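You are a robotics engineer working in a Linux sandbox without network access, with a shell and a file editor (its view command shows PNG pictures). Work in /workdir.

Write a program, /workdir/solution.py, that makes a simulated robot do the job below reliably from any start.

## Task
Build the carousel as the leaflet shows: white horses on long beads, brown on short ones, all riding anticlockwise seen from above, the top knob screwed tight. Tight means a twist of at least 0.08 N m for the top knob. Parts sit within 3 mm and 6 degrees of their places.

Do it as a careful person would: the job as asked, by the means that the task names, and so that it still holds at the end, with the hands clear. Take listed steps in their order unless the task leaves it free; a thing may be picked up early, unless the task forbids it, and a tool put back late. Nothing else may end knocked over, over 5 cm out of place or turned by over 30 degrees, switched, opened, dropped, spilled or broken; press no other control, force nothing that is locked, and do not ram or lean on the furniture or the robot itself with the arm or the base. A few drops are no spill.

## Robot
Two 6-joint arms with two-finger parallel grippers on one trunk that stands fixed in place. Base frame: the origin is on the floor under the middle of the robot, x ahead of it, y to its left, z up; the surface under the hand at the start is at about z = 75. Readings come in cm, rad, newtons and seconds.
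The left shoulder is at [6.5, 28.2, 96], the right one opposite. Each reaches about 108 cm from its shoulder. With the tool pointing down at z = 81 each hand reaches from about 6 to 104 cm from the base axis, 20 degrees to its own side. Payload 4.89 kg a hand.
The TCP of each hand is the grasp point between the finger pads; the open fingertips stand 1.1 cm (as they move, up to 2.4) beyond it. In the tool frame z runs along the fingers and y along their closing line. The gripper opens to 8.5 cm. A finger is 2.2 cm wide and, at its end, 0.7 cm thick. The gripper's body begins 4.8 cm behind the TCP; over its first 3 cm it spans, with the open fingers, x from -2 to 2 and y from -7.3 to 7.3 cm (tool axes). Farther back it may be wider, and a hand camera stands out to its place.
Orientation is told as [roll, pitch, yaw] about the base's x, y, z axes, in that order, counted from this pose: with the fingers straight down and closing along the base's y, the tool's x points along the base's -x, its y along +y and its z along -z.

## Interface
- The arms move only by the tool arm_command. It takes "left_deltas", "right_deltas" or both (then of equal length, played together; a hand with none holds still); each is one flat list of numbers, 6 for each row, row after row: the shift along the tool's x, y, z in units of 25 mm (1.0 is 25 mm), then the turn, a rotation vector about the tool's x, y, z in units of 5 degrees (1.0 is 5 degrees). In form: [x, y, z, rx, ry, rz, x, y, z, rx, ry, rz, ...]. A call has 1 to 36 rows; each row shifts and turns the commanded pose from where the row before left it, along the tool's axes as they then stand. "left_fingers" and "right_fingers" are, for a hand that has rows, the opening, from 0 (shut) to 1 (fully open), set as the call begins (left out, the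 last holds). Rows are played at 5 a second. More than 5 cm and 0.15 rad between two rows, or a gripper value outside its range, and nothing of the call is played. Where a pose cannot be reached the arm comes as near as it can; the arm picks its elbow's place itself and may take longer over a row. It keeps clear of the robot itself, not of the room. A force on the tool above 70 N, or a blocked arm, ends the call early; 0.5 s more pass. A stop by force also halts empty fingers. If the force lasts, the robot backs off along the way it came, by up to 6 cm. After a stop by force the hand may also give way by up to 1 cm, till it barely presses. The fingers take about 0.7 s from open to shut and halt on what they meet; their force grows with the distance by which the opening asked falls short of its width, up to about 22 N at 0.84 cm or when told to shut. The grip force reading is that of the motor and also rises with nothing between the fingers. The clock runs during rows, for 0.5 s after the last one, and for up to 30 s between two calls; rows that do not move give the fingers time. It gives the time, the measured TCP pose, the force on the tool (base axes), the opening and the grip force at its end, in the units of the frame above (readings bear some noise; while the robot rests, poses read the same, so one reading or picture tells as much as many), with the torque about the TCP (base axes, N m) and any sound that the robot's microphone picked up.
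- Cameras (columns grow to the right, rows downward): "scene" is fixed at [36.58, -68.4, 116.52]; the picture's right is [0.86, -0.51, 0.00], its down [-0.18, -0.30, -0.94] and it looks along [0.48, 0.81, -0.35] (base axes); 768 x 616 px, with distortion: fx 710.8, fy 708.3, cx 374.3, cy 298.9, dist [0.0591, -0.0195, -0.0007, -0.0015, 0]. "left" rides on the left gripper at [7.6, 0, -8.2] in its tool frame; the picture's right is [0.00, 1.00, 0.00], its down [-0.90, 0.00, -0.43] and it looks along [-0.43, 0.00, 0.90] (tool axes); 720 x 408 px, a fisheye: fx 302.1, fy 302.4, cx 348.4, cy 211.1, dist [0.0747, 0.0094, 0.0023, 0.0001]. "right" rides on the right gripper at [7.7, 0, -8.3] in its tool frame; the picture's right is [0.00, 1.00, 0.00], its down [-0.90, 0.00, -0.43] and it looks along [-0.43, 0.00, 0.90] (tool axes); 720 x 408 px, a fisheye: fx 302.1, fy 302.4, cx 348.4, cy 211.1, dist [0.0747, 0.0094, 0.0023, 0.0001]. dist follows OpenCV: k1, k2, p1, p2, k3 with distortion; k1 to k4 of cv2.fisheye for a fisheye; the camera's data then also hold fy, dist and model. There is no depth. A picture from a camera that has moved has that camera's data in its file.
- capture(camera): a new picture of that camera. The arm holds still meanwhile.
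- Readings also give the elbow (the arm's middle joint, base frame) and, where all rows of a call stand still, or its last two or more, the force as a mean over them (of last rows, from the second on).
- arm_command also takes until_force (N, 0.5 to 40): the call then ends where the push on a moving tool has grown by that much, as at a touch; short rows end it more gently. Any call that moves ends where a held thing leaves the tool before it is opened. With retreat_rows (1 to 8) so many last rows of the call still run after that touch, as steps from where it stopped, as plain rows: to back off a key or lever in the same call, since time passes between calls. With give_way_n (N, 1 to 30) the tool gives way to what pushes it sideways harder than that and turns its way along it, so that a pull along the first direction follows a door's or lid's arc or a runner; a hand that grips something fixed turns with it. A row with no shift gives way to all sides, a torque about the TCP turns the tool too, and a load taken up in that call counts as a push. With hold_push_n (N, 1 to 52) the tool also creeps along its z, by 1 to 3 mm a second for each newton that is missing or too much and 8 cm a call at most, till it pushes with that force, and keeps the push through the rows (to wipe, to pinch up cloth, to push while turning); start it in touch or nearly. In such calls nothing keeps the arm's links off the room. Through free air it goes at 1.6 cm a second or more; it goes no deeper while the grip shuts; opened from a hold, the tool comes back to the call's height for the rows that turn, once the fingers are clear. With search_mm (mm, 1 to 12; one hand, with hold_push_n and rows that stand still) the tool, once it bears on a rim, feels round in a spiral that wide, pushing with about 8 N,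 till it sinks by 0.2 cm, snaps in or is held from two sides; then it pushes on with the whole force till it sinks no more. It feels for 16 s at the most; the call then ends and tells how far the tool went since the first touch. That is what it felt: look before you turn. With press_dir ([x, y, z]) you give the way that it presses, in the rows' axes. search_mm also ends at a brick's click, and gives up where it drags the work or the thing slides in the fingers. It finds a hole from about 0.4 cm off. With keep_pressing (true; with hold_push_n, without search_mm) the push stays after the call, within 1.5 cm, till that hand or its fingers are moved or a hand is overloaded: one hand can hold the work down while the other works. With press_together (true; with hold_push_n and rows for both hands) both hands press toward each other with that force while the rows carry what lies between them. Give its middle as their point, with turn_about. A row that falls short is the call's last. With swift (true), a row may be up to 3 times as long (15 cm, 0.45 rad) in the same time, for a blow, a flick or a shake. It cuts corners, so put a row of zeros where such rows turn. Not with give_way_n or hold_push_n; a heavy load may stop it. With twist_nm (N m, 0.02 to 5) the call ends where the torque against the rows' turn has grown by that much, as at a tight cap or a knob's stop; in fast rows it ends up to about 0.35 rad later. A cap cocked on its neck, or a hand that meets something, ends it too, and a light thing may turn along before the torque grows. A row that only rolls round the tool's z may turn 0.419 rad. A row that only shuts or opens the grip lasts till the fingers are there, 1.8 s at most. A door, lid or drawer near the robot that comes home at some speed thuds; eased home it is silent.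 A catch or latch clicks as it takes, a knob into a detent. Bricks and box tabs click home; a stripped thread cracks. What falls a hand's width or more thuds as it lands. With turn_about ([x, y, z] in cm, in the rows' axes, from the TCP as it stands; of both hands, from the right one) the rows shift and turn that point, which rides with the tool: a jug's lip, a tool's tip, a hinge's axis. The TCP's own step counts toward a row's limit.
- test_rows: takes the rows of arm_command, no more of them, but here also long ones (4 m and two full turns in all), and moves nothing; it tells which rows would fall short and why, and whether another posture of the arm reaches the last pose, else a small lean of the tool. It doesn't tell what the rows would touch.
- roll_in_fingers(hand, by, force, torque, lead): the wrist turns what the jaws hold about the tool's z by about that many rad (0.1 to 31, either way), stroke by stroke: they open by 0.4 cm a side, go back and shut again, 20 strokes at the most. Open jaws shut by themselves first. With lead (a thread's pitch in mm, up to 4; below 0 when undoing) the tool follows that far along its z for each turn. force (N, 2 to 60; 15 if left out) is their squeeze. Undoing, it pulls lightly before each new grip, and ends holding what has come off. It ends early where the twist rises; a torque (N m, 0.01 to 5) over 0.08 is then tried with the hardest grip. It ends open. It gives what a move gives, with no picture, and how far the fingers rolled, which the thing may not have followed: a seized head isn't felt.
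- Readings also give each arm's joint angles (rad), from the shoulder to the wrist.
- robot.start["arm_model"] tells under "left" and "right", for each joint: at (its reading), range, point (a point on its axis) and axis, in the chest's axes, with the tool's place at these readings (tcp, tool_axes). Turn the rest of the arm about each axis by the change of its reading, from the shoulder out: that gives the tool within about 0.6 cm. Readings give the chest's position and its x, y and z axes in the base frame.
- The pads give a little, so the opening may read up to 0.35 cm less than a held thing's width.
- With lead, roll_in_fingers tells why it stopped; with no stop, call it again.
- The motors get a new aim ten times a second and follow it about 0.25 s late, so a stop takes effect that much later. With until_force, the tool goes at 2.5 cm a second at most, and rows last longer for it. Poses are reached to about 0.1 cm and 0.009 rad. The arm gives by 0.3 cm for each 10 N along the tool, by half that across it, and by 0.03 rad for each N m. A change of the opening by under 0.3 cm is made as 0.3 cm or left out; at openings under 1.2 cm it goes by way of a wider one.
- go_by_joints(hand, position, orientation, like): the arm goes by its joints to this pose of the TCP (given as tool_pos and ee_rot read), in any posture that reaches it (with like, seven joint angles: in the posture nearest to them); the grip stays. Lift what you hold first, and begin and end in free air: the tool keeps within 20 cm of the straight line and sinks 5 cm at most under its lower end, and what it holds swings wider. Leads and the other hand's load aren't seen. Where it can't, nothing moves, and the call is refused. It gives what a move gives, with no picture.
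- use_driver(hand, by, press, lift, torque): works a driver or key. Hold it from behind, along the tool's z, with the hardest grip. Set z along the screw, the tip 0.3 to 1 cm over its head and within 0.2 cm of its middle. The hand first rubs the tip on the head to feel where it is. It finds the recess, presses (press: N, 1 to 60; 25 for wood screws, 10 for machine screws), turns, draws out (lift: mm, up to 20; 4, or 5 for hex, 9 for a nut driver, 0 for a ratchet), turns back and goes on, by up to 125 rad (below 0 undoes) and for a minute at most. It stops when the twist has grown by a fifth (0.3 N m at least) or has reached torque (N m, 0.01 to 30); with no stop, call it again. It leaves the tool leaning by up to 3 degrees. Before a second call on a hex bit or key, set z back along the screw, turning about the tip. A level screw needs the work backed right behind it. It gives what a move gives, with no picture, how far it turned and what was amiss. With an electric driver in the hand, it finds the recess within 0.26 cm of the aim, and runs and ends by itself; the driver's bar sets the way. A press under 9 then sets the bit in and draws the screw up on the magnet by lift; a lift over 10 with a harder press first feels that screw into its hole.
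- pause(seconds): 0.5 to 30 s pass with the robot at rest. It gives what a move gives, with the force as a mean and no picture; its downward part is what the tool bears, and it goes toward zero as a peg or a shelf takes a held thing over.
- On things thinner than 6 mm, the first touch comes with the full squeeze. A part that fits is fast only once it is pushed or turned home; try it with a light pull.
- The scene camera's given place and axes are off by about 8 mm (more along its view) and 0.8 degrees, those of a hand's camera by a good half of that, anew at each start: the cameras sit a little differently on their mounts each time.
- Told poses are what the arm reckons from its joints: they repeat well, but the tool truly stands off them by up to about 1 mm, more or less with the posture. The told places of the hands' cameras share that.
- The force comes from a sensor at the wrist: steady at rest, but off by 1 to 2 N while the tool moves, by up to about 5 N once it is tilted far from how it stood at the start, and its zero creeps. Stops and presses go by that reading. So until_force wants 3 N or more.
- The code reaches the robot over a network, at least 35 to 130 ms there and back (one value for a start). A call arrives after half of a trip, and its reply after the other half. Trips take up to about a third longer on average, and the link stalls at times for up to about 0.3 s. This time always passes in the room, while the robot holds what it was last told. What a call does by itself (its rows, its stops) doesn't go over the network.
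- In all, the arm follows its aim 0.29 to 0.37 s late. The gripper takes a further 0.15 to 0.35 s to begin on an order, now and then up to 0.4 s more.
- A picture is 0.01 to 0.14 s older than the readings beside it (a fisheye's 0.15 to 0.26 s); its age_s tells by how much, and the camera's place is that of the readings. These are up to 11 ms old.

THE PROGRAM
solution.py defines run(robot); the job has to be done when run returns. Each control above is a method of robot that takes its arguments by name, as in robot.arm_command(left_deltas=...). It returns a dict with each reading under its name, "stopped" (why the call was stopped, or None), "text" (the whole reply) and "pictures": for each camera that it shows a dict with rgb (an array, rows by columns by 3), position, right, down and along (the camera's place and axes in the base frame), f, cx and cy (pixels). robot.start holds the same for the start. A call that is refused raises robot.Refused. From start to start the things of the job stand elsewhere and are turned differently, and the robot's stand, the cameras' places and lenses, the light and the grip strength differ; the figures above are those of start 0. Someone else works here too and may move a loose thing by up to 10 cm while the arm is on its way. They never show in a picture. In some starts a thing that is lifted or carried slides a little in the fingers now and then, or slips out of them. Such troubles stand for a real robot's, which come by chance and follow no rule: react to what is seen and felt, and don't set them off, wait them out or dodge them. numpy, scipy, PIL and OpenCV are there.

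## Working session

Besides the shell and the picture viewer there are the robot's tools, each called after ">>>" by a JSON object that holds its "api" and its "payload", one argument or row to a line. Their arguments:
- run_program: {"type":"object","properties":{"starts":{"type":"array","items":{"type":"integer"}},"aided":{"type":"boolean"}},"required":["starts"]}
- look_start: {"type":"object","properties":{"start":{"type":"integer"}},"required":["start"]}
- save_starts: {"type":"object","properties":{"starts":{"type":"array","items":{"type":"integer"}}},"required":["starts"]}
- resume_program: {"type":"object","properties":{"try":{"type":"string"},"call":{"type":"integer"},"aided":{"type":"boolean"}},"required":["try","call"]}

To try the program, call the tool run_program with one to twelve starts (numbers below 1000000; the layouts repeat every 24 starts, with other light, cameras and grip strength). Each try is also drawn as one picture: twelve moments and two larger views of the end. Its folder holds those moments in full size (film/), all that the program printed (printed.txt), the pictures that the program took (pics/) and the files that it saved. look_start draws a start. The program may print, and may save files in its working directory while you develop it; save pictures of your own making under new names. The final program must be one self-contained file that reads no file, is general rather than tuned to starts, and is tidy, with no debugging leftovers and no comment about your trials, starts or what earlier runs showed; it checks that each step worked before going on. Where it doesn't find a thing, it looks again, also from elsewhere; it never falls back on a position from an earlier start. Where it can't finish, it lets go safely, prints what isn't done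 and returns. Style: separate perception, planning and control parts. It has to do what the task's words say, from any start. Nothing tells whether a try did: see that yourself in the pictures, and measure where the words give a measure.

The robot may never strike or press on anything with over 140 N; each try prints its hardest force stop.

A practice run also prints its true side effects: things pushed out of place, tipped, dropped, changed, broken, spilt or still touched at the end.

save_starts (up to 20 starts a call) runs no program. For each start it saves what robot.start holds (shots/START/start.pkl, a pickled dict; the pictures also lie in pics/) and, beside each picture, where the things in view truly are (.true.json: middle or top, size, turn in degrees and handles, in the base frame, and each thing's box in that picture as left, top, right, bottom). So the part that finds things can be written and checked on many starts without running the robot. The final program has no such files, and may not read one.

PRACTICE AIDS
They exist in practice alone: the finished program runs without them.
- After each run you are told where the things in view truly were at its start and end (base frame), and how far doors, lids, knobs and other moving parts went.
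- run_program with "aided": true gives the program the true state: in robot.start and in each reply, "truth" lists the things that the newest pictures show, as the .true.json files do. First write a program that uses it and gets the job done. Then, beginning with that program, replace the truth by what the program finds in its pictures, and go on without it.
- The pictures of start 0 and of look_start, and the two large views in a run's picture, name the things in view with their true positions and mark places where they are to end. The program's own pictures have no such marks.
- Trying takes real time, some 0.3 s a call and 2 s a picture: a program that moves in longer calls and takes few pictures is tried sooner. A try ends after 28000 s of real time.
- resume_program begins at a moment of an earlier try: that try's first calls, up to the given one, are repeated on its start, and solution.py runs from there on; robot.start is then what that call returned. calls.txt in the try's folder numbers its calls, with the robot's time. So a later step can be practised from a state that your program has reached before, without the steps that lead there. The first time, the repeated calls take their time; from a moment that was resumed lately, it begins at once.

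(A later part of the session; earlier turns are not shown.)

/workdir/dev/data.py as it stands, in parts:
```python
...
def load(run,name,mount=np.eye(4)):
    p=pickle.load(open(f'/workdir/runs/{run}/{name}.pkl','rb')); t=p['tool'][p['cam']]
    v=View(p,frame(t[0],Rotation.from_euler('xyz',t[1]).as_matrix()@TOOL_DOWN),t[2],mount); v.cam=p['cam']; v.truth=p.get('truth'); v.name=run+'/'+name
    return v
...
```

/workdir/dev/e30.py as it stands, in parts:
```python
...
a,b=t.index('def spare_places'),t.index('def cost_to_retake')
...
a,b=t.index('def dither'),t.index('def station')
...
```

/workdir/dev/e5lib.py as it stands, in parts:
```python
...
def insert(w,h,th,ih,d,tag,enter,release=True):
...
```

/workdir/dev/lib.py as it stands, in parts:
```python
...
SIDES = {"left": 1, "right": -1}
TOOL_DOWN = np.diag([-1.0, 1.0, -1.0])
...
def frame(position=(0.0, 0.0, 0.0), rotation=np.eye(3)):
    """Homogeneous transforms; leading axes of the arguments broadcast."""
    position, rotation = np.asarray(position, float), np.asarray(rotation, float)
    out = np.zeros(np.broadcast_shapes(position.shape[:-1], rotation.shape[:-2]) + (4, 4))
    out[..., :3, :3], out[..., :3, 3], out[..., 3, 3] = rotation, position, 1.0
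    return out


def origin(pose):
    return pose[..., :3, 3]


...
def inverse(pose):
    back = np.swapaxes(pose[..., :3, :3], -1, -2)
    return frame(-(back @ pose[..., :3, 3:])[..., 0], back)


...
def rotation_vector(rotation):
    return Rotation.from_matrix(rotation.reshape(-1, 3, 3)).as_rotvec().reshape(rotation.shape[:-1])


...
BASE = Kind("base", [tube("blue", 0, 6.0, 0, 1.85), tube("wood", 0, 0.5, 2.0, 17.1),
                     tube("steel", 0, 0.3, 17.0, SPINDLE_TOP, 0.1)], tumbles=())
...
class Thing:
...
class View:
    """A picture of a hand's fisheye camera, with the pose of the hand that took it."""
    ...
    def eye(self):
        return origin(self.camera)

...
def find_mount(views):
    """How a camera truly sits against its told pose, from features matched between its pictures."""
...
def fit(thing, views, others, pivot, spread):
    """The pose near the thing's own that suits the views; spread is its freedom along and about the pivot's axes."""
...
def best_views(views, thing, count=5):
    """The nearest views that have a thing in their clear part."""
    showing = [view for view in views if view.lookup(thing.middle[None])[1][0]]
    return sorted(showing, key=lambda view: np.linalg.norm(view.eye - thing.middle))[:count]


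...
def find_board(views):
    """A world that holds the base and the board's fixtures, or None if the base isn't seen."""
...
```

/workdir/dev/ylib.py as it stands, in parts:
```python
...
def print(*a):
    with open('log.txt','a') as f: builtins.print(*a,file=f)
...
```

>>> {"api": "run_program", "payload": {
  "starts": [300,301,302,303,304,305],
  "aided": false
}}

```text
start 300: the program ran to its end; ended at 1316 s after 700 calls; force stops 0; side effects: none; picture: runs/024_start300/film.png
truly, at the start (base frame, cm): carousel deck middle [86.5, 17.0, 77.6], turned -90.0 degrees; centre column middle [65.0, 15.5, 80.1], turned -180.0 degrees; striped canopy middle [86.5, -38.0, 78.1], turned -90.0 degrees; carousel pole middle [74.0, 14.5, 81.2], turned -90.0 degrees; long bead middle [87.3, -22.2, 77.4], turned 12.0 degrees; carousel horse middle [65.0, 0.7, 78.7], turned 162.0 degrees; carousel pole middle [74.0, 9.5, 81.2], turned -90.0 degrees; short bead middle [74.7, -4.0, 76.6], turned 121.0 degrees; carousel horse middle [65.8, -14.7, 78.7], turned -155.0 degrees; carousel pole middle [74.0, 4.5, 81.2], turned -90.0 degrees; long bead middle [74.0, -35.5, 77.4], turned -90.0 degrees; carousel horse middle [66.8, 8.8, 78.7], turned -108.0 degrees; carousel pole middle [74.0, -0.5, 81.2], turned -90.0 degrees; short bead middle [71.1, -8.1, 76.6], turned 114.0 degrees; carousel horse middle [87.4, 4.7, 78.7], turned -125.0 degrees; top knob middle [74.0, -41.5, 77.8], turned -90.0 degrees
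truly, at the end (base frame, cm): carousel deck middle [84.8, -10.5, 79.8], turned 78.0 degrees; centre column middle [84.8, -10.5, 85.7], turned -153.0 degrees; striped canopy middle [84.8, -10.5, 90.9], turned -81.0 degrees; carousel pole middle [89.2, -7.7, 84.2], turned -37.0 degrees; carousel horse middle [80.4, -13.4, 84.6], turned -58.0 degrees; carousel pole middle [87.6, -14.9, 84.2], turned -109.0 degrees; short bead middle [87.6, -14.9, 81.0], turned -45.0 degrees; carousel horse middle [81.9, -6.2, 83.0], turned -147.0 degrees; carousel pole middle [80.4, -13.3, 84.2], turned 156.0 degrees; long bead middle [80.4, -13.3, 81.8], turned -86.0 degrees; carousel horse middle [89.1, -7.7, 84.6], turned 123.0 degrees; carousel pole middle [82.0, -6.2, 84.2], turned 160.0 degrees; short bead middle [82.0, -6.2, 81.0], turned 132.0 degrees; carousel horse middle [87.7, -14.8, 83.0], turned 31.0 degrees; top knob middle [84.8, -10.5, 95.1], turned 123.0 degrees
The carousel is built and its knob is tight.

start 301: the program ran to its end; ended at 1535 s after 803 calls; force stops 0; side effects: none; picture: runs/024_start301/film.png
truly, at the start (base frame, cm): carousel deck middle [96.8, 37.6, 77.6], turned 110.0 degrees; centre column middle [74.0, 15.0, 80.1], turned 49.0 degrees; striped canopy middle [91.5, -23.0, 78.1], turned -90.0 degrees; carousel pole middle [79.0, 29.5, 81.2], turned -90.0 degrees; long bead middle [69.2, 14.4, 77.4], turned -38.0 degrees; carousel horse middle [103.3, -5.7, 77.8], turned -49.0 degrees; carousel pole middle [79.0, 24.5, 81.2], turned -90.0 degrees; short bead middle [101.0, 7.8, 75.7], turned -144.0 degrees; carousel horse middle [91.2, -7.6, 78.7], turned 45.0 degrees; carousel pole middle [79.0, 19.5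, 81.2], turned -90.0 degrees; long bead middle [69.3, -28.1, 77.4], turned 22.0 degrees; carousel horse middle [70.6, 30.6, 78.7], turned -172.0 degrees; carousel pole middle [79.0, 14.5, 81.2], turned -90.0 degrees; short bead middle [69.7, -1.0, 76.6], turned -42.0 degrees; carousel horse middle [71.4, 5.3, 78.7], turned 132.0 degrees; top knob middle [79.0, -26.5, 77.8], turned -90.0 degrees
truly, at the end (base frame, cm): carousel deck middle [89.8, 4.5, 79.8], turned -95.0 degrees; centre column middle [89.9, 4.6, 85.7], turned -120.0 degrees; striped canopy middle [89.9, 4.6, 90.9], turned -74.0 degrees; long bead middle [85.9, 1.2, 81.8], turned 144.0 degrees; carousel horse middle [93.7, 8.0, 84.6], turned 129.0 degrees; carousel pole middle [93.2, 0.6, 84.2], turned -113.0 degrees; carousel horse middle [86.4, 8.4, 83.0], turned -140.0 degrees; carousel pole middle [85.8, 1.2, 84.2], turned 165.0 degrees; long bead middle [93.9, 7.8, 81.8], turned 103.0 degrees; carousel horse middle [85.9, 1.1, 84.6], turned -51.0 degrees; carousel pole middle [86.5, 8.5, 84.2], turned 172.0 degrees; short bead middle [93.2, 0.6, 81.0], turned 130.0 degrees; carousel horse middle [93.3, 0.7, 83.0], turned 42.0 degrees; top knob middle [89.9, 4.6, 95.1], turned -74.0 degrees
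The carousel is built and its knob is tight.

start 302: the program ran to its end; ended at 1735 s after 893 calls; force stops 0; side effects: none; picture: runs/024_start302/film.png
truly, at the start (base frame, cm): carousel deck middle [94.3, 33.3, 77.6], turned -64.0 degrees; centre column middle [69.1, 18.2, 80.1], turned 42.0 degrees; striped canopy middle [91.5, -23.0, 78.1], turned -90.0 degrees; carousel pole middle [79.0, 29.5, 81.2], turned -90.0 degrees; long bead middle [101.8, -2.5, 75.8], turned 98.0 degrees; carousel horse middle [77.0, -1.4, 78.7], turned 55.0 degrees; carousel pole middle [79.0, 24.5, 81.2], turned -90.0 degrees; short bead middle [103.3, -10.0, 75.7], turned -22.0 degrees; carousel horse middle [74.7, -11.8, 78.7], turned 30.0 degrees; carousel pole middle [79.0, 19.5, 81.2], turned -90.0 degrees; long bead middle [69.6, -23.5, 77.4], turned 91.0 degrees; carousel horse middle [69.0, 31.3, 78.7], turned -34.0 degrees; carousel pole middle [79.0, 14.5, 81.2], turned -90.0 degrees; short bead middle [90.8, -6.2, 76.6], turned -172.0 degrees; carousel horse middle [72.8, 4.2, 78.7], turned 168.0 degrees; top knob middle [79.0, -26.5, 77.8], turned -90.0 degrees
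truly, at the end (base frame, cm): carousel deck middle [90.0, 4.6, 79.8], turned 108.0 degrees; centre column middle [90.0, 4.7, 85.7], turned 89.0 degrees; striped canopy middle [90.0, 4.6, 90.9], turned -75.0 degrees; carousel pole middle [92.4, 9.2, 84.2], turned 0.0 degrees; long bead middle [92.4, 9.2, 81.8], turned 169.0 degrees; carousel horse middle [87.6, 0.0, 84.6], turned -28.0 degrees; carousel pole middle [94.5, 2.2, 84.2], turned -78.0 degrees; carousel horse middle [85.2, 6.9, 83.0], turned -119.0 degrees; carousel pole middle [87.6, 0.0, 84.2], turned -178.0 degrees; long bead middle [87.6, 0.0, 81.8], turned -27.0 degrees; carousel horse middle [92.3, 9.3, 84.6], turned 152.0 degrees; carousel pole middle [85.3, 7.0, 84.2], turned 167.0 degrees; short bead middle [85.3, 7.0, 81.0], turned 172.0 degrees; carousel horse middle [94.5, 2.3, 83.0], turned 65.0 degrees; top knob middle [90.0, 4.7, 95.1], turned -77.0 degrees
The carousel is built and its knob is tight.

start 303: the program ran to its end; ended at 3408 s after 1869 calls; force stops 0; side effects: none; picture: runs/024_start303/film.png
truly, at the start (base frame, cm): carousel deck middle [86.5, 32.0, 77.6], turned -90.0 degrees; centre column middle [66.4, 16.3, 80.1], turned 47.0 degrees; striped canopy middle [86.5, -23.0, 78.1], turned -90.0 degrees; carousel pole middle [74.0, 29.5, 81.2], turned -90.0 degrees; long bead middle [68.9, 6.5, 77.4], turned -129.0 degrees; carousel horse middle [72.3, 1.9, 78.7], turned 155.0 degrees; carousel pole middle [74.0, 24.5, 81.2], turned -90.0 degrees; short bead middle [86.7, -7.9, 76.6], turned 41.0 degrees; carousel horse middle [64.3, -5.9, 78.7], turned -20.0 degrees; carousel pole middle [74.0, 19.5, 81.2], turned -90.0 degrees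; long bead middle [65.2, -24.7, 77.4], turned 98.0 degrees; carousel horse middle [78.0, -9.0, 78.7], turned -97.0 degrees; carousel pole middle [74.0, 14.5, 81.2], turned -90.0 degrees; short bead middle [78.7, 17.9, 76.6], turned -65.0 degrees; carousel horse middle [64.4, 34.0, 78.7], turned 145.0 degrees; top knob middle [74.0, -26.5, 77.8], turned -90.0 degrees
truly, at the end (base frame, cm): carousel deck middle [85.1, 4.3, 79.8], turned 83.0 degrees; centre column middle [85.1, 4.3, 85.7], turned 11.0 degrees; striped canopy middle [85.1, 4.3, 90.9], turned -87.0 degrees; long bead middle [89.2, 7.4, 81.8], turned 126.0 degrees; carousel horse middle [89.1, 7.5, 84.6], turned 129.0 degrees; carousel pole middle [88.2, 0.2, 84.2], turned 28.0 degrees; short bead middle [88.3, 0.2, 81.0], turned -169.0 degrees; carousel horse middle [81.8, 8.3, 83.0], turned -139.0 degrees; carousel pole middle [81.9, 8.4, 84.2], turned -155.0 degrees; long bead middle [81.0, 1.1, 81.8], turned -43.0 degrees; carousel horse middle [81.0, 1.1, 84.6], turned -50.0 degrees; carousel pole middle [81.0, 1.1, 84.2], turned 145.0 degrees; carousel horse middle [88.3, 0.3, 83.0], turned 42.0 degrees; top knob middle [85.1, 4.3, 95.1], turned 81.0 degrees
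The carousel is built and its knob is tight.

start 304: the program ran to its end; ended at 1487 s after 781 calls; force stops 0; side effects: none; picture: runs/024_start304/film.png
truly, at the start (base frame, cm): carousel deck middle [86.5, 32.0, 77.6], turned -90.0 degrees; centre column middle [71.1, 34.7, 80.1], turned 24.0 degrees; striped canopy middle [86.5, -23.0, 78.1], turned -90.0 degrees; carousel pole middle [74.0, 29.5, 81.2], turned -90.0 degrees; long bead middle [69.9, 25.3, 77.4], turned -144.0 degrees; carousel horse middle [67.3, 15.2, 78.7], turned -22.0 degrees; carousel pole middle [74.0, 24.5, 81.2], turned -90.0 degrees; short bead middle [65.6, 1.6, 76.6], turned 72.0 degrees; carousel horse middle [67.0, -6.2, 78.7], turned 165.0 degrees; carousel pole middle [74.0, 19.5, 81.2], turned -90.0 degrees; long bead middle [64.7, -16.5, 77.4], turned -26.0 degrees; carousel horse middle [98.5, 13.1, 77.8], turned 88.0 degrees; carousel pole middle [74.0, 14.5, 81.2], turned -90.0 degrees; short bead middle [94.8, -4.9, 76.6], turned 38.0 degrees; carousel horse middle [69.7, 3.5, 78.7], turned -95.0 degrees; top knob middle [74.0, -26.5, 77.8], turned -90.0 degrees
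truly, at the end (base frame, cm): carousel deck middle [85.0, 4.4, 79.8], turned 172.0 degrees; centre column middle [85.0, 4.5, 85.7], turned -137.0 degrees; striped canopy middle [85.0, 4.5, 90.9], turned -82.0 degrees; long bead middle [81.9, 8.6, 81.8], turned 6.0 degrees; carousel horse middle [81.9, 8.5, 84.6], turned -144.0 degrees; carousel pole middle [88.0, 0.3, 84.2], turned 29.0 degrees; short bead middle [89.1, 7.5, 81.0], turned -33.0 degrees; carousel horse middle [89.0, 7.6, 83.0], turned 128.0 degrees; carousel pole middle [80.8, 1.3, 84.2], turned 153.0 degrees; long bead middle [88.0, 0.3, 81.8], turned -38.0 degrees; carousel horse middle [88.1, 0.4, 84.6], turned 40.0 degrees; short bead middle [80.8, 1.3, 81.0], turned 37.0 degrees; carousel horse middle [80.9, 1.3, 83.0], turned -52.0 degrees; top knob middle [85.0, 4.5, 95.1], turned 122.0 degrees
The carousel is built and its knob is tight.

start 305: the program ran to its end; ended at 1647 s after 862 calls; force stops 0; side effects: none; picture: runs/024_start305/film.png
truly, at the start (base frame, cm): carousel deck middle [89.6, 22.7, 77.6], turned 95.0 degrees; centre column middle [68.8, 19.6, 80.1], turned 171.0 degrees; striped canopy middle [86.5, -33.0, 78.1], turned -90.0 degrees; carousel pole middle [74.0, 19.5, 81.2], turned -90.0 degrees; long bead middle [66.4, 14.0, 77.4], turned -74.0 degrees; carousel horse middle [94.8, -15.6, 78.2], turned 3.0 degrees; carousel pole middle [74.0, 14.5, 81.2], turned -90.0 degrees; short bead middle [94.4, -20.2, 76.6], turned 63.0 degrees; carousel horse middle [73.1, -7.7, 78.7], turned 151.0 degrees; carousel pole middle [74.0, 9.5, 81.2], turned -90.0 degrees; long bead middle [64.9, -34.8, 77.4], turned -171.0 degrees; carousel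 horse middle [93.7, 9.6, 78.7], turned 145.0 degrees; carousel pole middle [74.0, 4.5, 81.2], turned -90.0 degrees; short bead middle [64.4, -19.9, 76.6], turned 36.0 degrees; carousel horse middle [98.1, -1.3, 77.8], turned -73.0 degrees; top knob middle [74.0, -36.5, 77.8], turned -90.0 degrees
truly, at the end (base frame, cm): carousel deck middle [84.9, -5.6, 79.8], turned -9.0 degrees; centre column middle [84.9, -5.6, 85.7], turned 36.0 degrees; striped canopy middle [84.9, -5.6, 90.9], turned -79.0 degrees; carousel pole middle [89.0, -2.6, 84.2], turned -28.0 degrees; long bead middle [81.8, -1.4, 81.8], turned 58.0 degrees; carousel horse middle [87.9, -9.8, 84.6], turned 39.0 degrees; carousel pole middle [80.6, -8.7, 84.2], turned 157.0 degrees; short bead middle [80.6, -8.6, 81.0], turned 52.0 degrees; carousel horse middle [80.7, -8.8, 83.0], turned -54.0 degrees; carousel pole middle [81.8, -1.4, 84.2], turned 163.0 degrees; long bead middle [87.8, -9.9, 81.8], turned -171.0 degrees; carousel horse middle [81.7, -1.4, 84.6], turned -144.0 degrees; carousel pole middle [87.9, -9.9, 84.2], turned -162.0 degrees; short bead middle [89.1, -2.6, 81.0], turned 100.0 degrees; carousel horse middle [88.9, -2.5, 83.0], turned 125.0 degrees; top knob middle [84.9, -5.6, 95.1], turned 135.0 degrees
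The carousel is built and its knob is tight.
```

```bash
cd /workdir; ls runs/024_start303 runs/024_start303/film; ls runs/024_start303/pics | wc -l; head -5 runs/024_start303/calls.txt | cut -c1-250; grep -n -i "left the\|stopped\|slip\|thud" runs/024_start30*/calls.txt | cut -c1-200 | head -30; cat tr.py | head -30
```

```text
runs/024_start303:
calls.txt
film
film.png
pics
printed.txt
solution.py

runs/024_start303/film:
00_0s.png
01_102s.png
02_168s.png
03_329s.png
04_623s.png
05_859s.png
06_1180s.png
07_1466s.png
08_2009s.png
09_2738s.png
10_3034s.png
11_3408s.png
480
1 1.3 s arm_command
2 3.7 s arm_command
3 5.4 s arm_command
4 6.5 s pause
5 6.6 s capture
import json,sys,pickle
def truth(i):
    out=[]
    for c in ['scene','right','left']:
        for t in json.load(open(f'/workdir/shots/{i}/pics/000_{c}.true.json'))['things']:
            if not any(o['name']==t['name'] and o['centre']==t['centre'] for o in out): out.append(t)
    return sorted(out,key=lambda t:t['name'])
if __name__=='__main__':
  for i in range(24):
    d=pickle.load(open(f'/workdir/shots/{i}/start.pkl','rb'))
    T=truth(i)
    print('==',i,len(T),d['left_tool_pos'],d['right_tool_pos'],d['chest position'],d['pictures']['scene']['position'])
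    s=''
    for t in T:
        n=t['name'].split()
        n=n[1][:4] if n[1]!='bead' else n[0][0]+'b'
        s+=f" {n}({t['centre'][0]},{t['centre'][1]},{t['centre'][2]}"+(f",y{t['yaw']:.0f}" if n in('hors','cano') or t['tilt'] else '')+(f",T{t['tilt']}" if t['tilt'] else '')+')'
        ex=set(t)-{'name','centre','size','yaw','tilt','foot_top_z','box'}
        if ex: s+=str({k:t[k] for k in ex})
    print(s)
```

View /workdir/runs/024_start303/film.png

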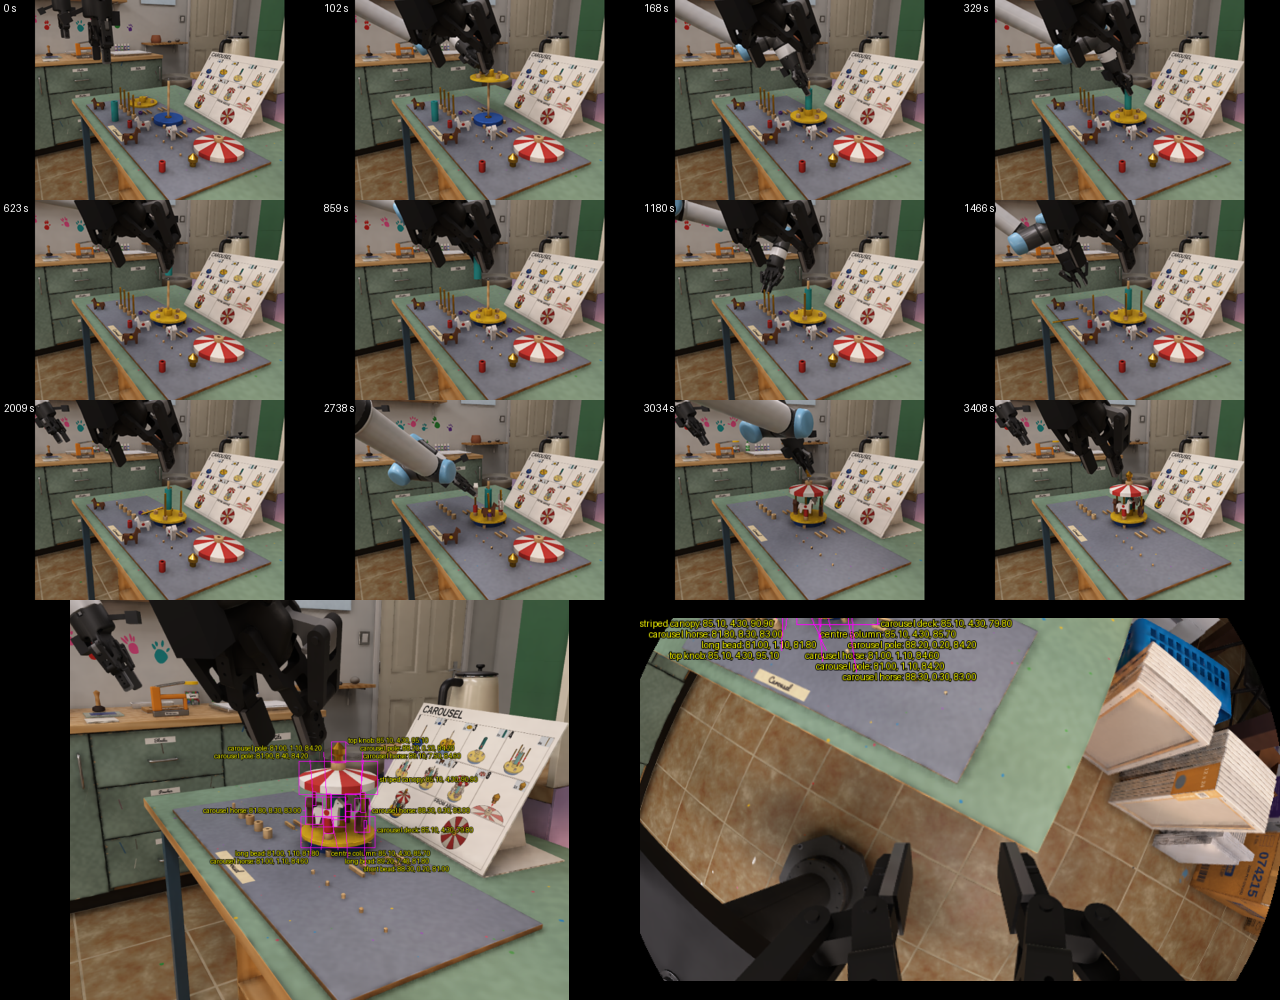

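```bash
cd /workdir; ls runs/024_start303/pics | head -8; cat runs/024_start303/pics/$(ls runs/024_start303/pics | grep json | sed -n 14p); echo; grep capture runs/024_start303/calls.txt | awk '{printf "%s:%s ", $1,$2}' | fold -w 200; cat dev/mont.py
```

```text
000_left.json
000_left.png
000_right.json
000_right.png
000_scene.json
000_scene.png
006_left.json
006_left.png
{"position": [82.48, 33.68, 94.54], "right": [-0.4083, -0.9128, 0.0019], "down": [-0.832, 0.3713, -0.4121], "along": [0.3754, -0.1698, -0.9112], "f": 302.1, "cx": 348.4, "cy": 211.1, "fy": 302.4, "dist": [0.0747, 0.0094, 0.0023, 0.0001], "model": "fisheye", "age_s": 0.163}
5:6.6 8:11.0 11:19.7 14:22.7 17:25.6 21:33.1 24:37.5 27:46.3 30:49.3 33:52.4 37:88.0 44:98.1 62:130.3 65:138.9 72:152.8 91:181.8 107:208.4 133:244.9 151:273.0 155:284.5 162:292.8 169:305.8 201:348.8 2
41:392.5 264:425.6 287:458.7 290:463.6 297:476.4 305:490.3 327:523.3 354:561.4 375:592.5 397:624.3 400:629.5 407:642.8 415:657.2 441:693.3 458:721.1 485:757.9 516:798.1 519:803.8 526:816.8 533:830.1 5
36:832.6 552:858.9 572:889.1 594:923.5 610:949.6 613:958.1 620:966.3 627:980.0 637:998.9 640:1001.3 645:1017.8 648:1022.4 651:1031.1 654:1033.9 657:1036.6 661:1046.1 664:1050.7 667:1059.4 670:1062.2 6
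73:1065.2 677:1095.2 684:1109.1 714:1146.8 718:1160.0 728:1181.6 737:1197.0 749:1211.9 754:1229.6 767:1260.7 774:1271.6 792:1291.5 795:1294.2 813:1314.8 829:1333.2 847:1353.3 850:1359.5 857:1373.7 861
:1384.7 864:1389.4 867:1398.4 870:1401.5 873:1404.3 877:1414.0 880:1418.5 883:1427.5 886:1430.7 889:1433.8 894:1470.0 902:1479.9 934:1516.0 947:1531.9 950:1535.6 959:1555.3 966:1568.7 972:1574.8 975:1
577.3 980:1594.8 983:1599.3 986:1608.0 989:1611.0 992:1614.1 996:1624.2 999:1628.6 1002:1637.5 1005:1640.7 1008:1643.7 1012:1673.5 1015:1677.9 1018:1686.7 1021:1690.4 1024:1693.7 1028:1703.8 1031:1708
.4 1034:1717.3 1037:1720.0 1040:1723.2 1044:1755.4 1047:1759.7 1050:1768.5 1053:1771.4 1056:1774.4 1060:1785.2 1063:1789.8 1066:1798.8 1069:1801.7 1072:1804.7 1076:1827.5 1079:1832.1 1082:1841.2 1085:
1844.0 1088:1847.0 1092:1856.7 1095:1861.0 1098:1870.0 1101:1872.7 1104:1875.7 1108:1909.0 1111:1913.1 1114:1921.9 1117:1924.6 1120:1927.6 1124:1937.7 1127:1942.1 1130:1950.8 1133:1954.0 1136:1956.9 1
140:1987.8 1143:1992.0 1146:2000.7 1149:2003.5 1152:2006.0 1156:2015.8 1159:2020.4 1162:2029.3 1165:2032.1 1168:2035.4 1172:2068.0 1179:2083.1 1191:2097.2 1194:2099.8 1199:2117.5 1202:2122.0 1205:2131
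.2 1208:2133.9 1211:2137.1 1215:2147.2 1218:2151.8 1221:2160.5 1224:2163.3 1227:2166.3 1231:2198.8 1234:2203.4 1237:2212.1 1240:2214.9 1243:2217.9 1247:2228.2 1250:2232.6 1253:2241.4 1256:2244.4 1259:
2247.2 1263:2278.2 1271:2292.3 1283:2306.8 1287:2317.2 1294:2330.9 1306:2348.4 1311:2365.4 1318:2375.1 1330:2393.0 1334:2408.3 1343:2425.5 1350:2435.1 1360:2450.9 1363:2456.9 1373:2479.9 1381:2499.9 1
394:2518.6 1398:2530.2 1404:2538.1 1407:2542.8 1415:2560.6 1425:2583.1 1437:2600.4 1441:2611.8 1448:2624.9 1458:2641.1 1462:2653.8 1468:2661.9 1471:2665.4 1480:2686.7 1490:2709.2 1498:2729.4 1510:2747
.4 1515:2764.7 1526:2790.8 1534:2811.1 1543:2826.2 1546:2829.3 1550:2838.8 1554:2848.2 1558:2861.3 1562:2874.4 1574:2897.8 1585:2920.8 1589:2930.1 1593:2939.3 1597:2952.4 1602:2969.3 1609:2980.8 1627:
3008.5 1630:3015.9 1638:3032.7 1645:3041.1 1650:3057.2 import sys,pickle,numpy as np,cv2
d,cols,sc=sys.argv[1],int(sys.argv[2]),float(sys.argv[3]); ims=[]
for n in sys.argv[4:]:
    fl=n.endswith('~'); n=n.rstrip('~')
    im=pickle.load(open(f'{d}/{n}.pkl','rb'))['rgb'][:,:,::-1]
    ims.append(cv2.resize(im[::-1,::-1] if fl else im,(int(720*sc),int(408*sc)),interpolation=cv2.INTER_CUBIC))
while len(ims)%cols: ims.append(ims[0]*0)
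cv2.imwrite('/workdir/v/a.png',np.vstack([np.hstack(ims[i:i+cols]) for i in range(0,len(ims),cols)]))
```

```bash
cd /workdir; cat > dev/pm.py <<'E'
"""montage of a run's own pictures: python pm.py RUN cols scale call call ..."""
import sys,glob,cv2,numpy as np,json
run,cols,sc=sys.argv[1],int(sys.argv[2]),float(sys.argv[3]); ims=[]
files={int(f.split('/')[-1].split('_')[0]):f for f in glob.glob(f'/workdir/runs/{run}/pics/*.png')}
for n in sys.argv[4:]:
    k=min(files,key=lambda c:abs(c-int(n))); im=cv2.resize(cv2.imread(files[k]),None,fx=sc,fy=sc,interpolation=cv2.INTER_AREA)
    cv2.putText(im,str(k),(5,18),0,.6,(0,255,255),2); ims.append(im)
while len(ims)%cols: ims.append(ims[0]*0)
cv2.imwrite('/workdir/v/a.png',np.vstack([np.hstack(ims[i:i+cols]) for i in range(0,len(ims),cols)]))
E
ls runs/024_start303/pics | grep png | tr '\n' ' ' | sed 's/.png//g;s/_left/L/g;s/_right/R/g' | cut -c1-1500; python dev/pm.py 024_start303 3 0.7 73 92 108 134 152 156 163 170 202 242 594 628
```

```text
000L 000R 000_scene 006L 010L 014L 017L 021L 026R 030R 034R 037R 041R 046L 055L 078L 082L 090L 1007L 1010L 1020L 1027L 1033L 1036L 1041L 1044L 1047L 1050L 1053L 1057R 1061R 1064R 1067R 1070R 1074L 1077L 1080L 1083L 1086L 1090R 1093R 1097R 1100R 1103R 1107L 1110L 1113L 1116L 1119L 1123R 1126R 1129R 112L 1132R 1135R 1140L 1143L 1146L 1149L 1152L 1156R 1159R 1162R 1165R 1168R 1173L 1176L 1179L 1182L 1185L 1189R 1192R 1195R 1198R 1201R 1205L 1208L 1211L 1214L 1217L 1222R 1225R 1228R 1231R 1234R 1238L 1245L 1257L 1260L 1266L 1269L 1272L 1275L 1278L 1282R 1285R 1288R 1291R 1294R 1298L 1301L 1304L 1307L 130L 1310L 1315R 1318R 1321R 1324R 1327R 1331L 1339L 1351L 1355R 1362R 1375R 1380L 1387L 1399L 1403L 1412L 1419L 1429L 1432L 1443R 1451R 1464R 1468R 1474R 1477R 1485L 1495L 1508L 1512L 1519L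 1529L 1533R 1539R 1542R 1551L 1561R 1569R 1582R 1587L 1598L 159L 1606L 1615L 1618L 1622R 1626L 1630L 1634L 1647L 1658L 1662R 1666L 1670L 1675R 1682R 1700R 1703R 1711R 1719R 1724L 179L 184L 191L 199L 234L 276L 300L 325L 328L 335L 344L 367L 396L 418L 441L 444L 451L 460L 487L 504L 532L 564L 567L 575L 582L 585L 602L 622L 645L 661L 665L 672L 679L 689L 692L 698L 701L 704L 707L 710L 714R 717R 720R 723R 727R 731L 738L 769L 773L 784L 793L 805L 810R 824L 831L 849L 852L 871L 887L 905L 908L 915L 920L 923L 926L 929L 932L 936R 939R 942R 945R 948R 954L 962L 994L 
```

View /workdir/v/a.png

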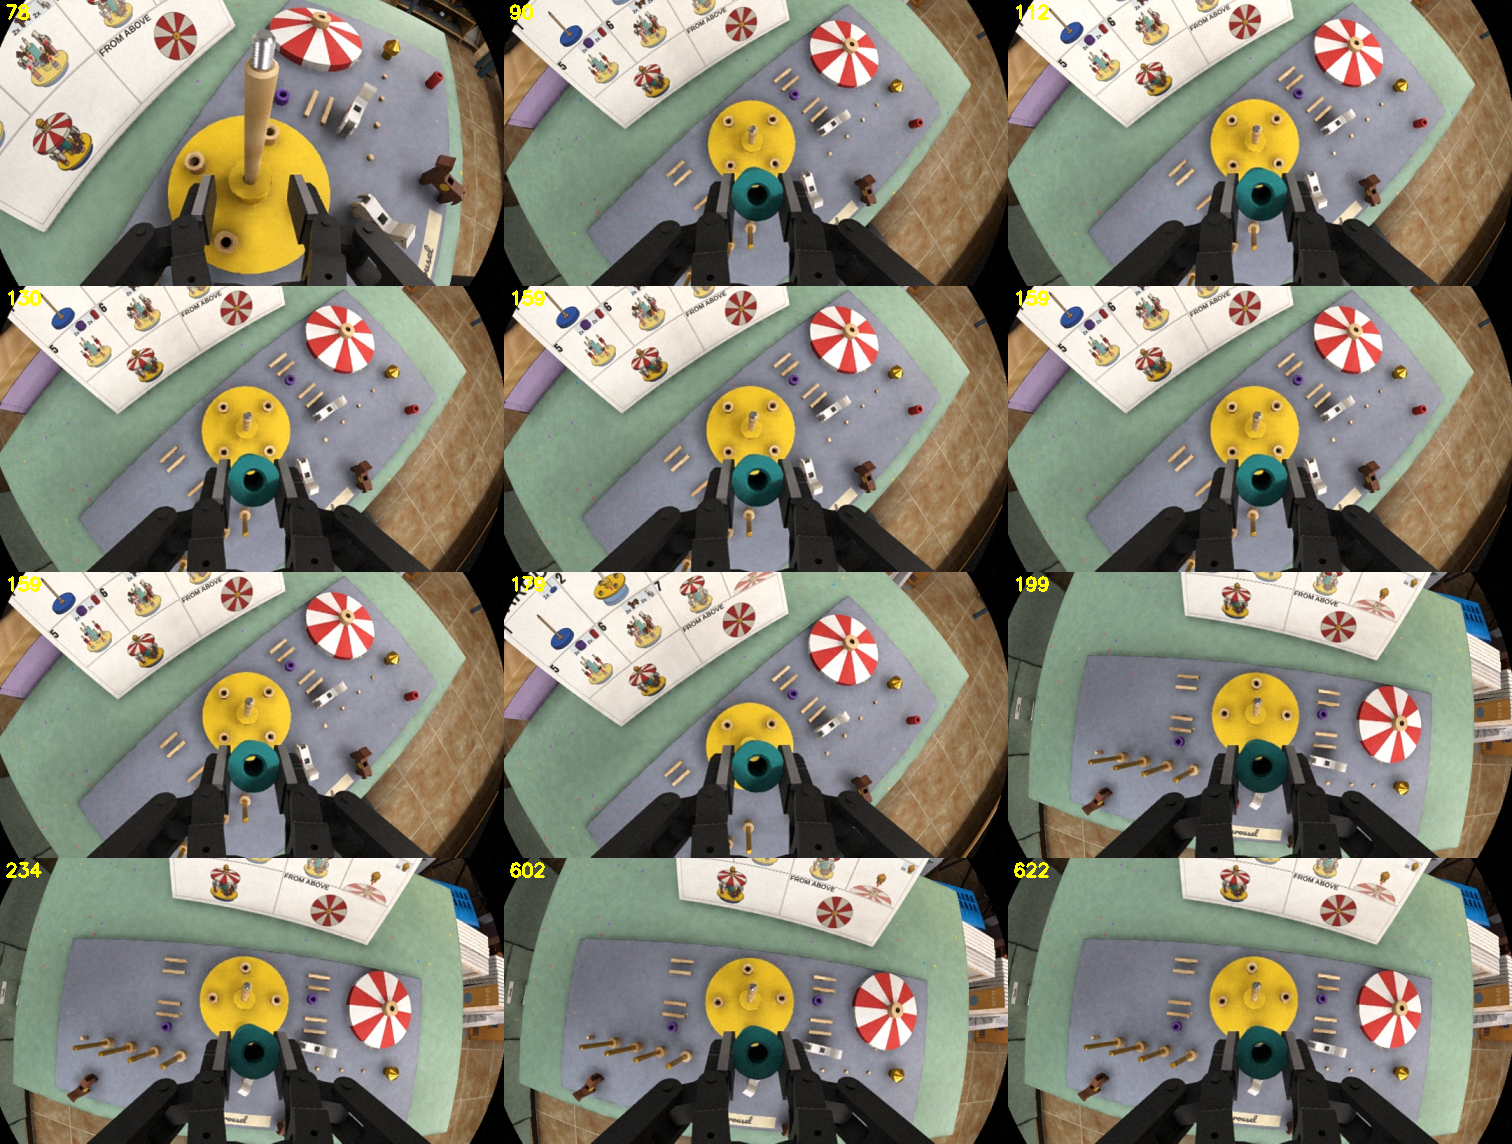

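```bash
cd /workdir; python - <<'E'
import cv2,numpy as np
ims=[cv2.resize(cv2.imread(f'/workdir/runs/024_start303/film/{n}.png')[170:430,300:560],None,fx=1.9,fy=1.9,interpolation=cv2.INTER_CUBIC) for n in('02_168s','03_329s','06_1180s')]
ims2=[cv2.resize(cv2.imread(f'/workdir/runs/024_start303/film/{n}.png')[200:460,170:430],None,fx=1.9,fy=1.9,interpolation=cv2.INTER_CUBIC) for n in('06_1180s','07_1466s','08_2009s')]
cv2.imwrite('/workdir/v/b.png',np.vstack([np.hstack(ims),np.hstack(ims2)]))
E
sed -n 72,135p runs/024_start303/calls.txt | awk '{printf "%s:%s%s ", $1,$2,($4=="arm_command"?"":substr($4,1,1))}' | fold -w 200; python dev/pm.py 024_start303 3 0.7 661 665 672 679 689 692 849 852 871 887 905 908
```

```text
72:152.8c 73:154.2 74:155.2 75:156.1 76:157.0 77:158.0 78:162.3 79:167.6 80:168.6 81:169.8 82:170.7 83:171.9 84:172.8 85:174.0 86:174.9 87:178.3 88:179.2 89:180.6 90:181.7p 91:181.8c 92:183.2 93:184.2
 94:188.5 95:193.7 96:194.6 97:196.0 98:197.1 99:198.4 100:199.3 101:200.6 102:201.5 103:204.9 104:205.8 105:207.2 106:208.3p 107:208.4c 108:209.8 109:210.8 110:211.7 111:216.1 112:221.2 113:222.1 114
:223.1 115:224.0 116:225.3 117:226.2 118:227.4 119:228.3 120:229.5 121:230.4 122:231.3 123:232.2 124:233.2 125:234.8 126:235.7 127:237.0 128:238.0 129:241.4 130:242.3 131:243.6 132:244.8p 133:244.9c 1
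34:246.3 135:247.3 
```

View /workdir/v/b.png

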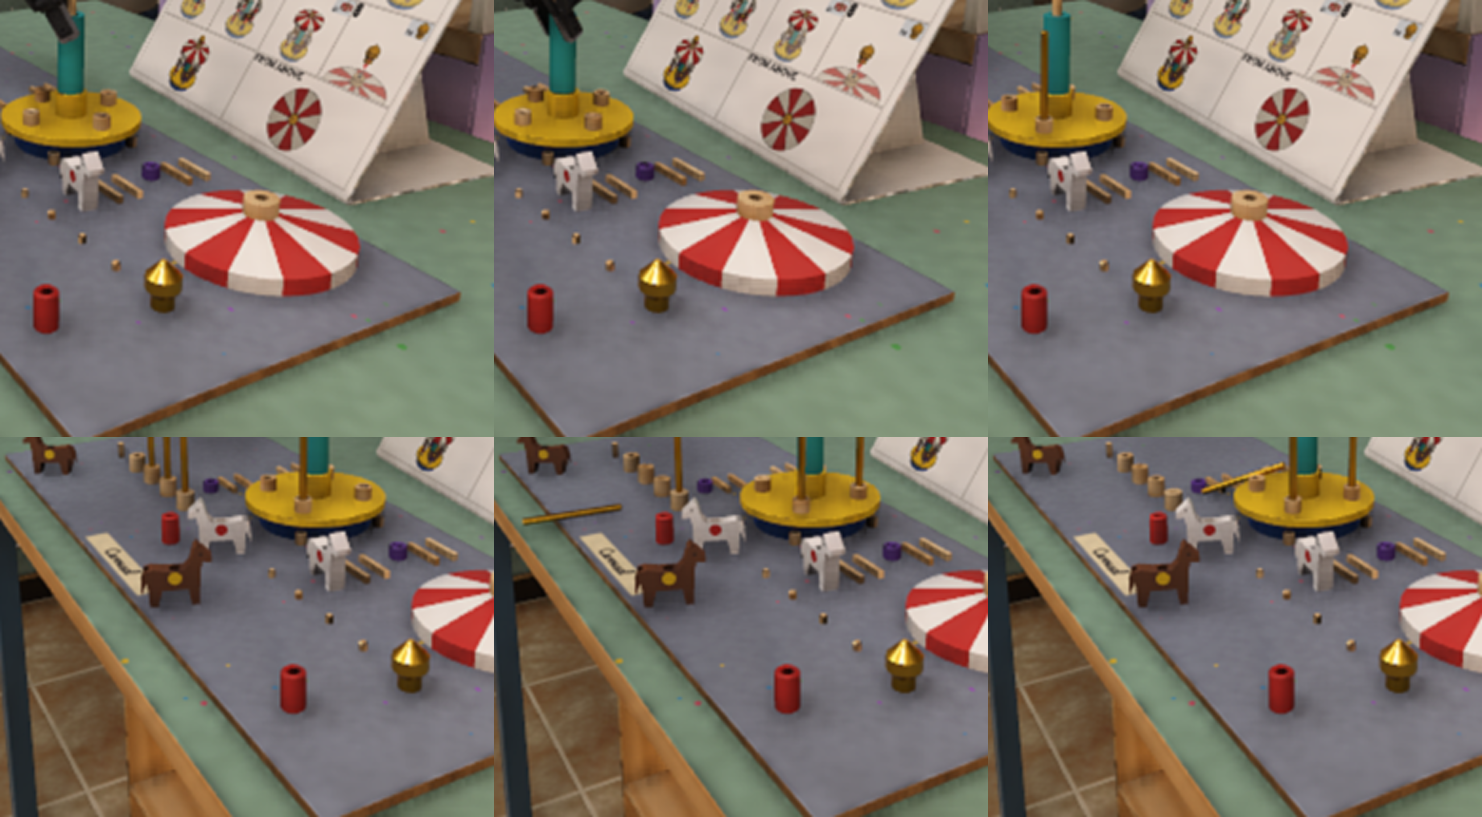

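View /workdir/v/a.png

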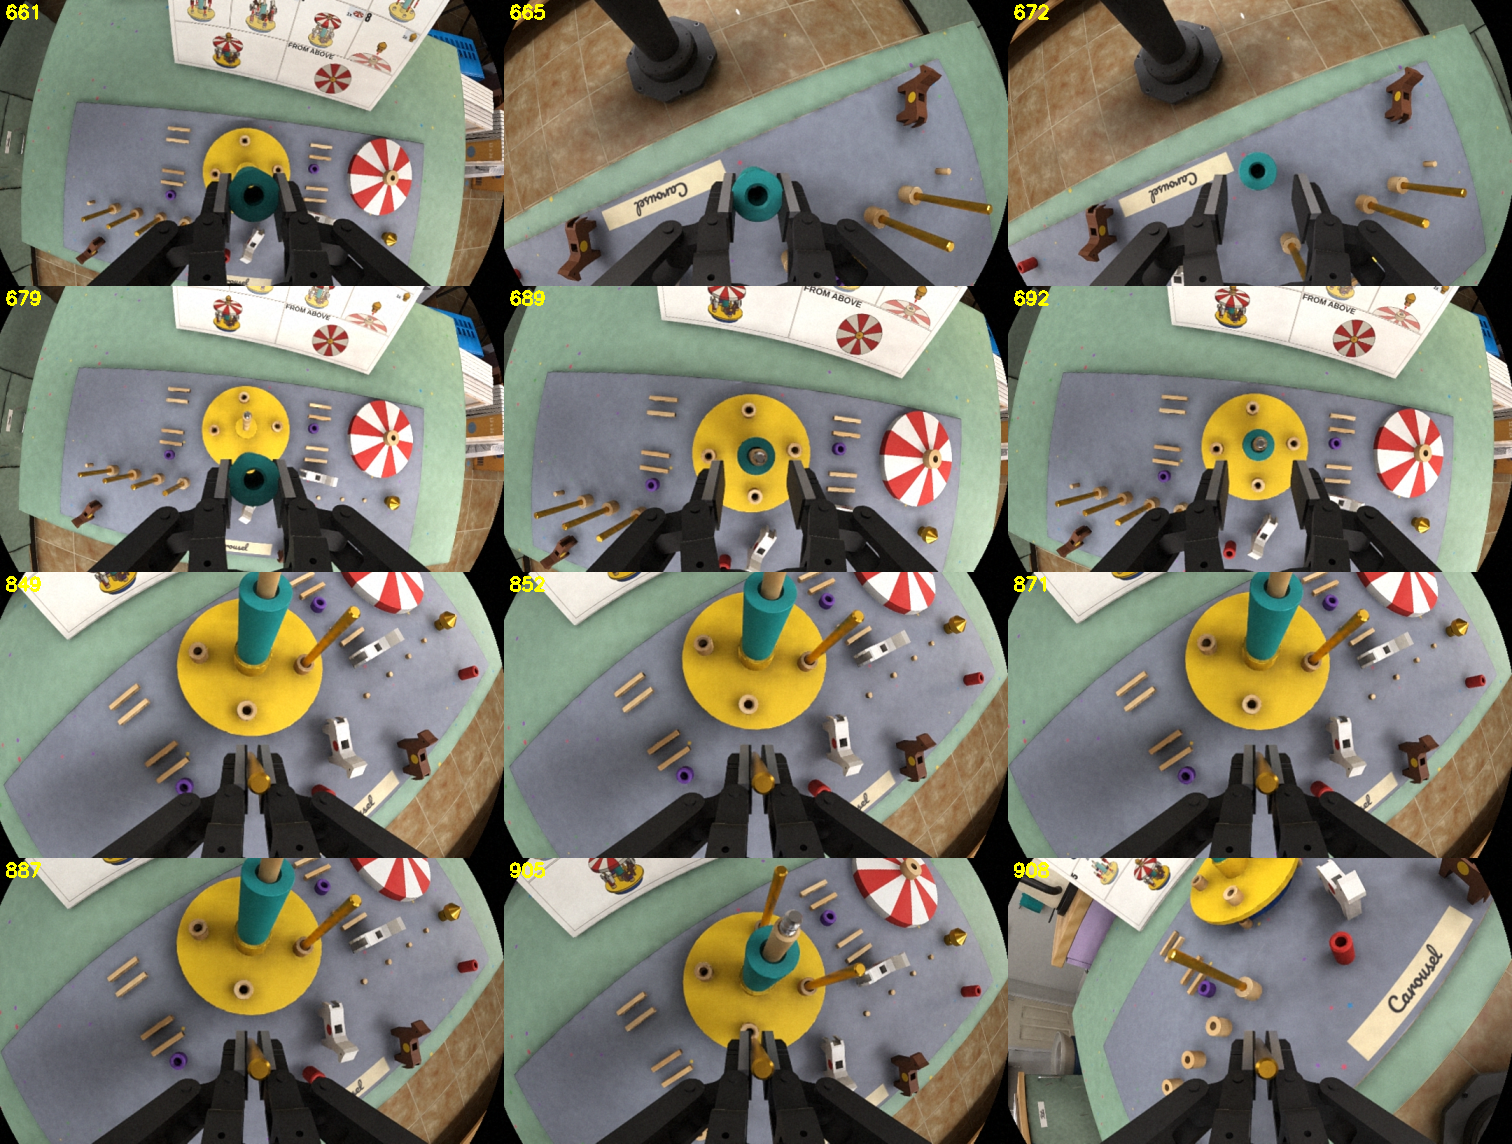

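```bash
cd /workdir/dev; cat > pv.py <<'E'
"""views from a run's own pictures (final builds)"""
import sys,glob,json,pickle; sys.path[:0]=['/workdir/dev','/workdir']
import lib; from lib import *
import builtins
np.set_printoptions(precision=2,suppress=True,linewidth=200)
lib.log=print
def files(run): return {int(f.split('/')[-1].split('_')[0]):f for f in glob.glob(f'/workdir/runs/{run}/pics/*.png') if '000_' not in f}
CAM={}
def cam_in_tool(side):
    if side not in CAM:
        s=pickle.load(open('/workdir/shots/0/start.pkl','rb')); p=s['pictures'][side]
        tool=frame(s[side+'_tool_pos'],Rotation.from_euler('xyz',s[side+'_ee_rot']).as_matrix()@TOOL_DOWN)
        CAM[side]=inverse(tool)@View(p,tool,8.5).told
    return CAM[side]
def view(run,n,opening=8.5,mount=np.eye(4)):
    f=files(run)[n]; p=json.load(open(f[:-4]+'.json')); p['rgb']=cv2.imread(f)[:,:,::-1].copy(); side=f.split('_')[-1][:-4]
    told=View(p,np.eye(4),opening).told
    v=View(p,told@inverse(cam_in_tool(side)),opening,mount); v.side=side
    return v
def survey(run):
    ns=sorted(files(run))[:10]; V=[view(run,n) for n in ns]
    m={s:find_mount([v for v in V if v.side==s]) for s in SIDES}
    for v in V: v.camera=v.told@m[v.side]
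    return V,m
E
python - <<'E'
import sys; sys.path.insert(0,'/workdir/dev')
from pv import *
for s in range(300,306):
    V,m=survey(f'024_start{s}'); w=find_board(V)
    print(s,{k:(origin(x).round(2).tolist(),np.degrees(rotation_vector(x[:3,:3])).round(2).tolist()) for k,x in m.items()},w.centre, 'f',V[0].focal,V[0].centre)
    for side in SIDES:
        r=fit(Thing(BASE,w.base.pose),best_views([v for v in V if v.side==side],w.base,8),[],w.base.pose,np.array([.4,.4,.4,0,0,0])); print('    ',side,r,origin(r.pose))
E
```

```text
300 {'left': ([0.35, 0.03, 0.31], [-0.14, 0.16, -0.24]), 'right': ([-0.33, -0.11, 0.79], [-0.04, 0.12, -0.48])} [ 85.01 -10.31  75.9 ] f [302.1 302.4] [348.4 211.1]
     left [sup 0.79 n 788] [ 85.06 -10.47  75.69]
     right [sup 0.80 n 806] [ 84.98 -10.32  75.96]
301 {'left': ([0.62, 0.22, 0.44], [0.26, 0.1, -0.16]), 'right': ([0.1, 0.36, -0.04], [-0.19, 0.29, -0.14])} [89.93  4.49 75.9 ] f [302.1 302.4] [348.4 211.1]
     left [sup 0.80 n 772] [89.87  4.47 75.74]
     right [sup 0.84 n 586] [90.08  4.61 76.04]
302 {'left': ([-0.04, -0.07, 1.2], [-0.1, 0.3, 0.21]), 'right': ([0.04, -0.01, -0.42], [-0.18, -0.02, 0.18])} [90.05  4.41 75.9 ] f [302.1 302.4] [348.4 211.1]
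     left [sup 0.83 n 762] [89.95  4.42 75.67]
     right [sup 0.83 n 594] [90.11  4.38 75.98]
303 {'left': ([-0.36, 0.04, -0.74], [-0.08, -0.04, -0.01]), 'right': ([-0.16, -0.05, -0.14], [0.15, -0.03, 0.24])} [84.91  4.44 75.9 ] f [302.1 302.4] [348.4 211.1]
     left [sup 0.80 n 576] [84.85  4.45 76.2 ]
     right [sup 0.78 n 861] [84.94  4.46 75.99]
304 {'left': ([-0.19, -0.39, -0.91], [-0.44, -0.12, -0.23]), 'right': ([0.03, -0.01, -0.59], [0.21, 0.1, 0.11])} [84.98  4.5  75.9 ] f [302.1 302.4] [348.4 211.1]
     left [sup 0.82 n 754] [84.94  4.44 75.7 ]
     right [sup 0.82 n 850] [85.01  4.46 75.95]
305 {'left': ([-0.06, 0.13, 0.07], [0.34, 0.45, -0.0]), 'right': ([0.07, 0.15, -0.28], [0.08, -0.42, -0.24])} [85.05 -5.59 75.9 ] f [302.1 302.4] [348.4 211.1]
     left [sup 0.83 n 858] [85.07 -5.59 75.77]
     right [sup 0.80 n 578] [85.02 -5.71 76.11]
```

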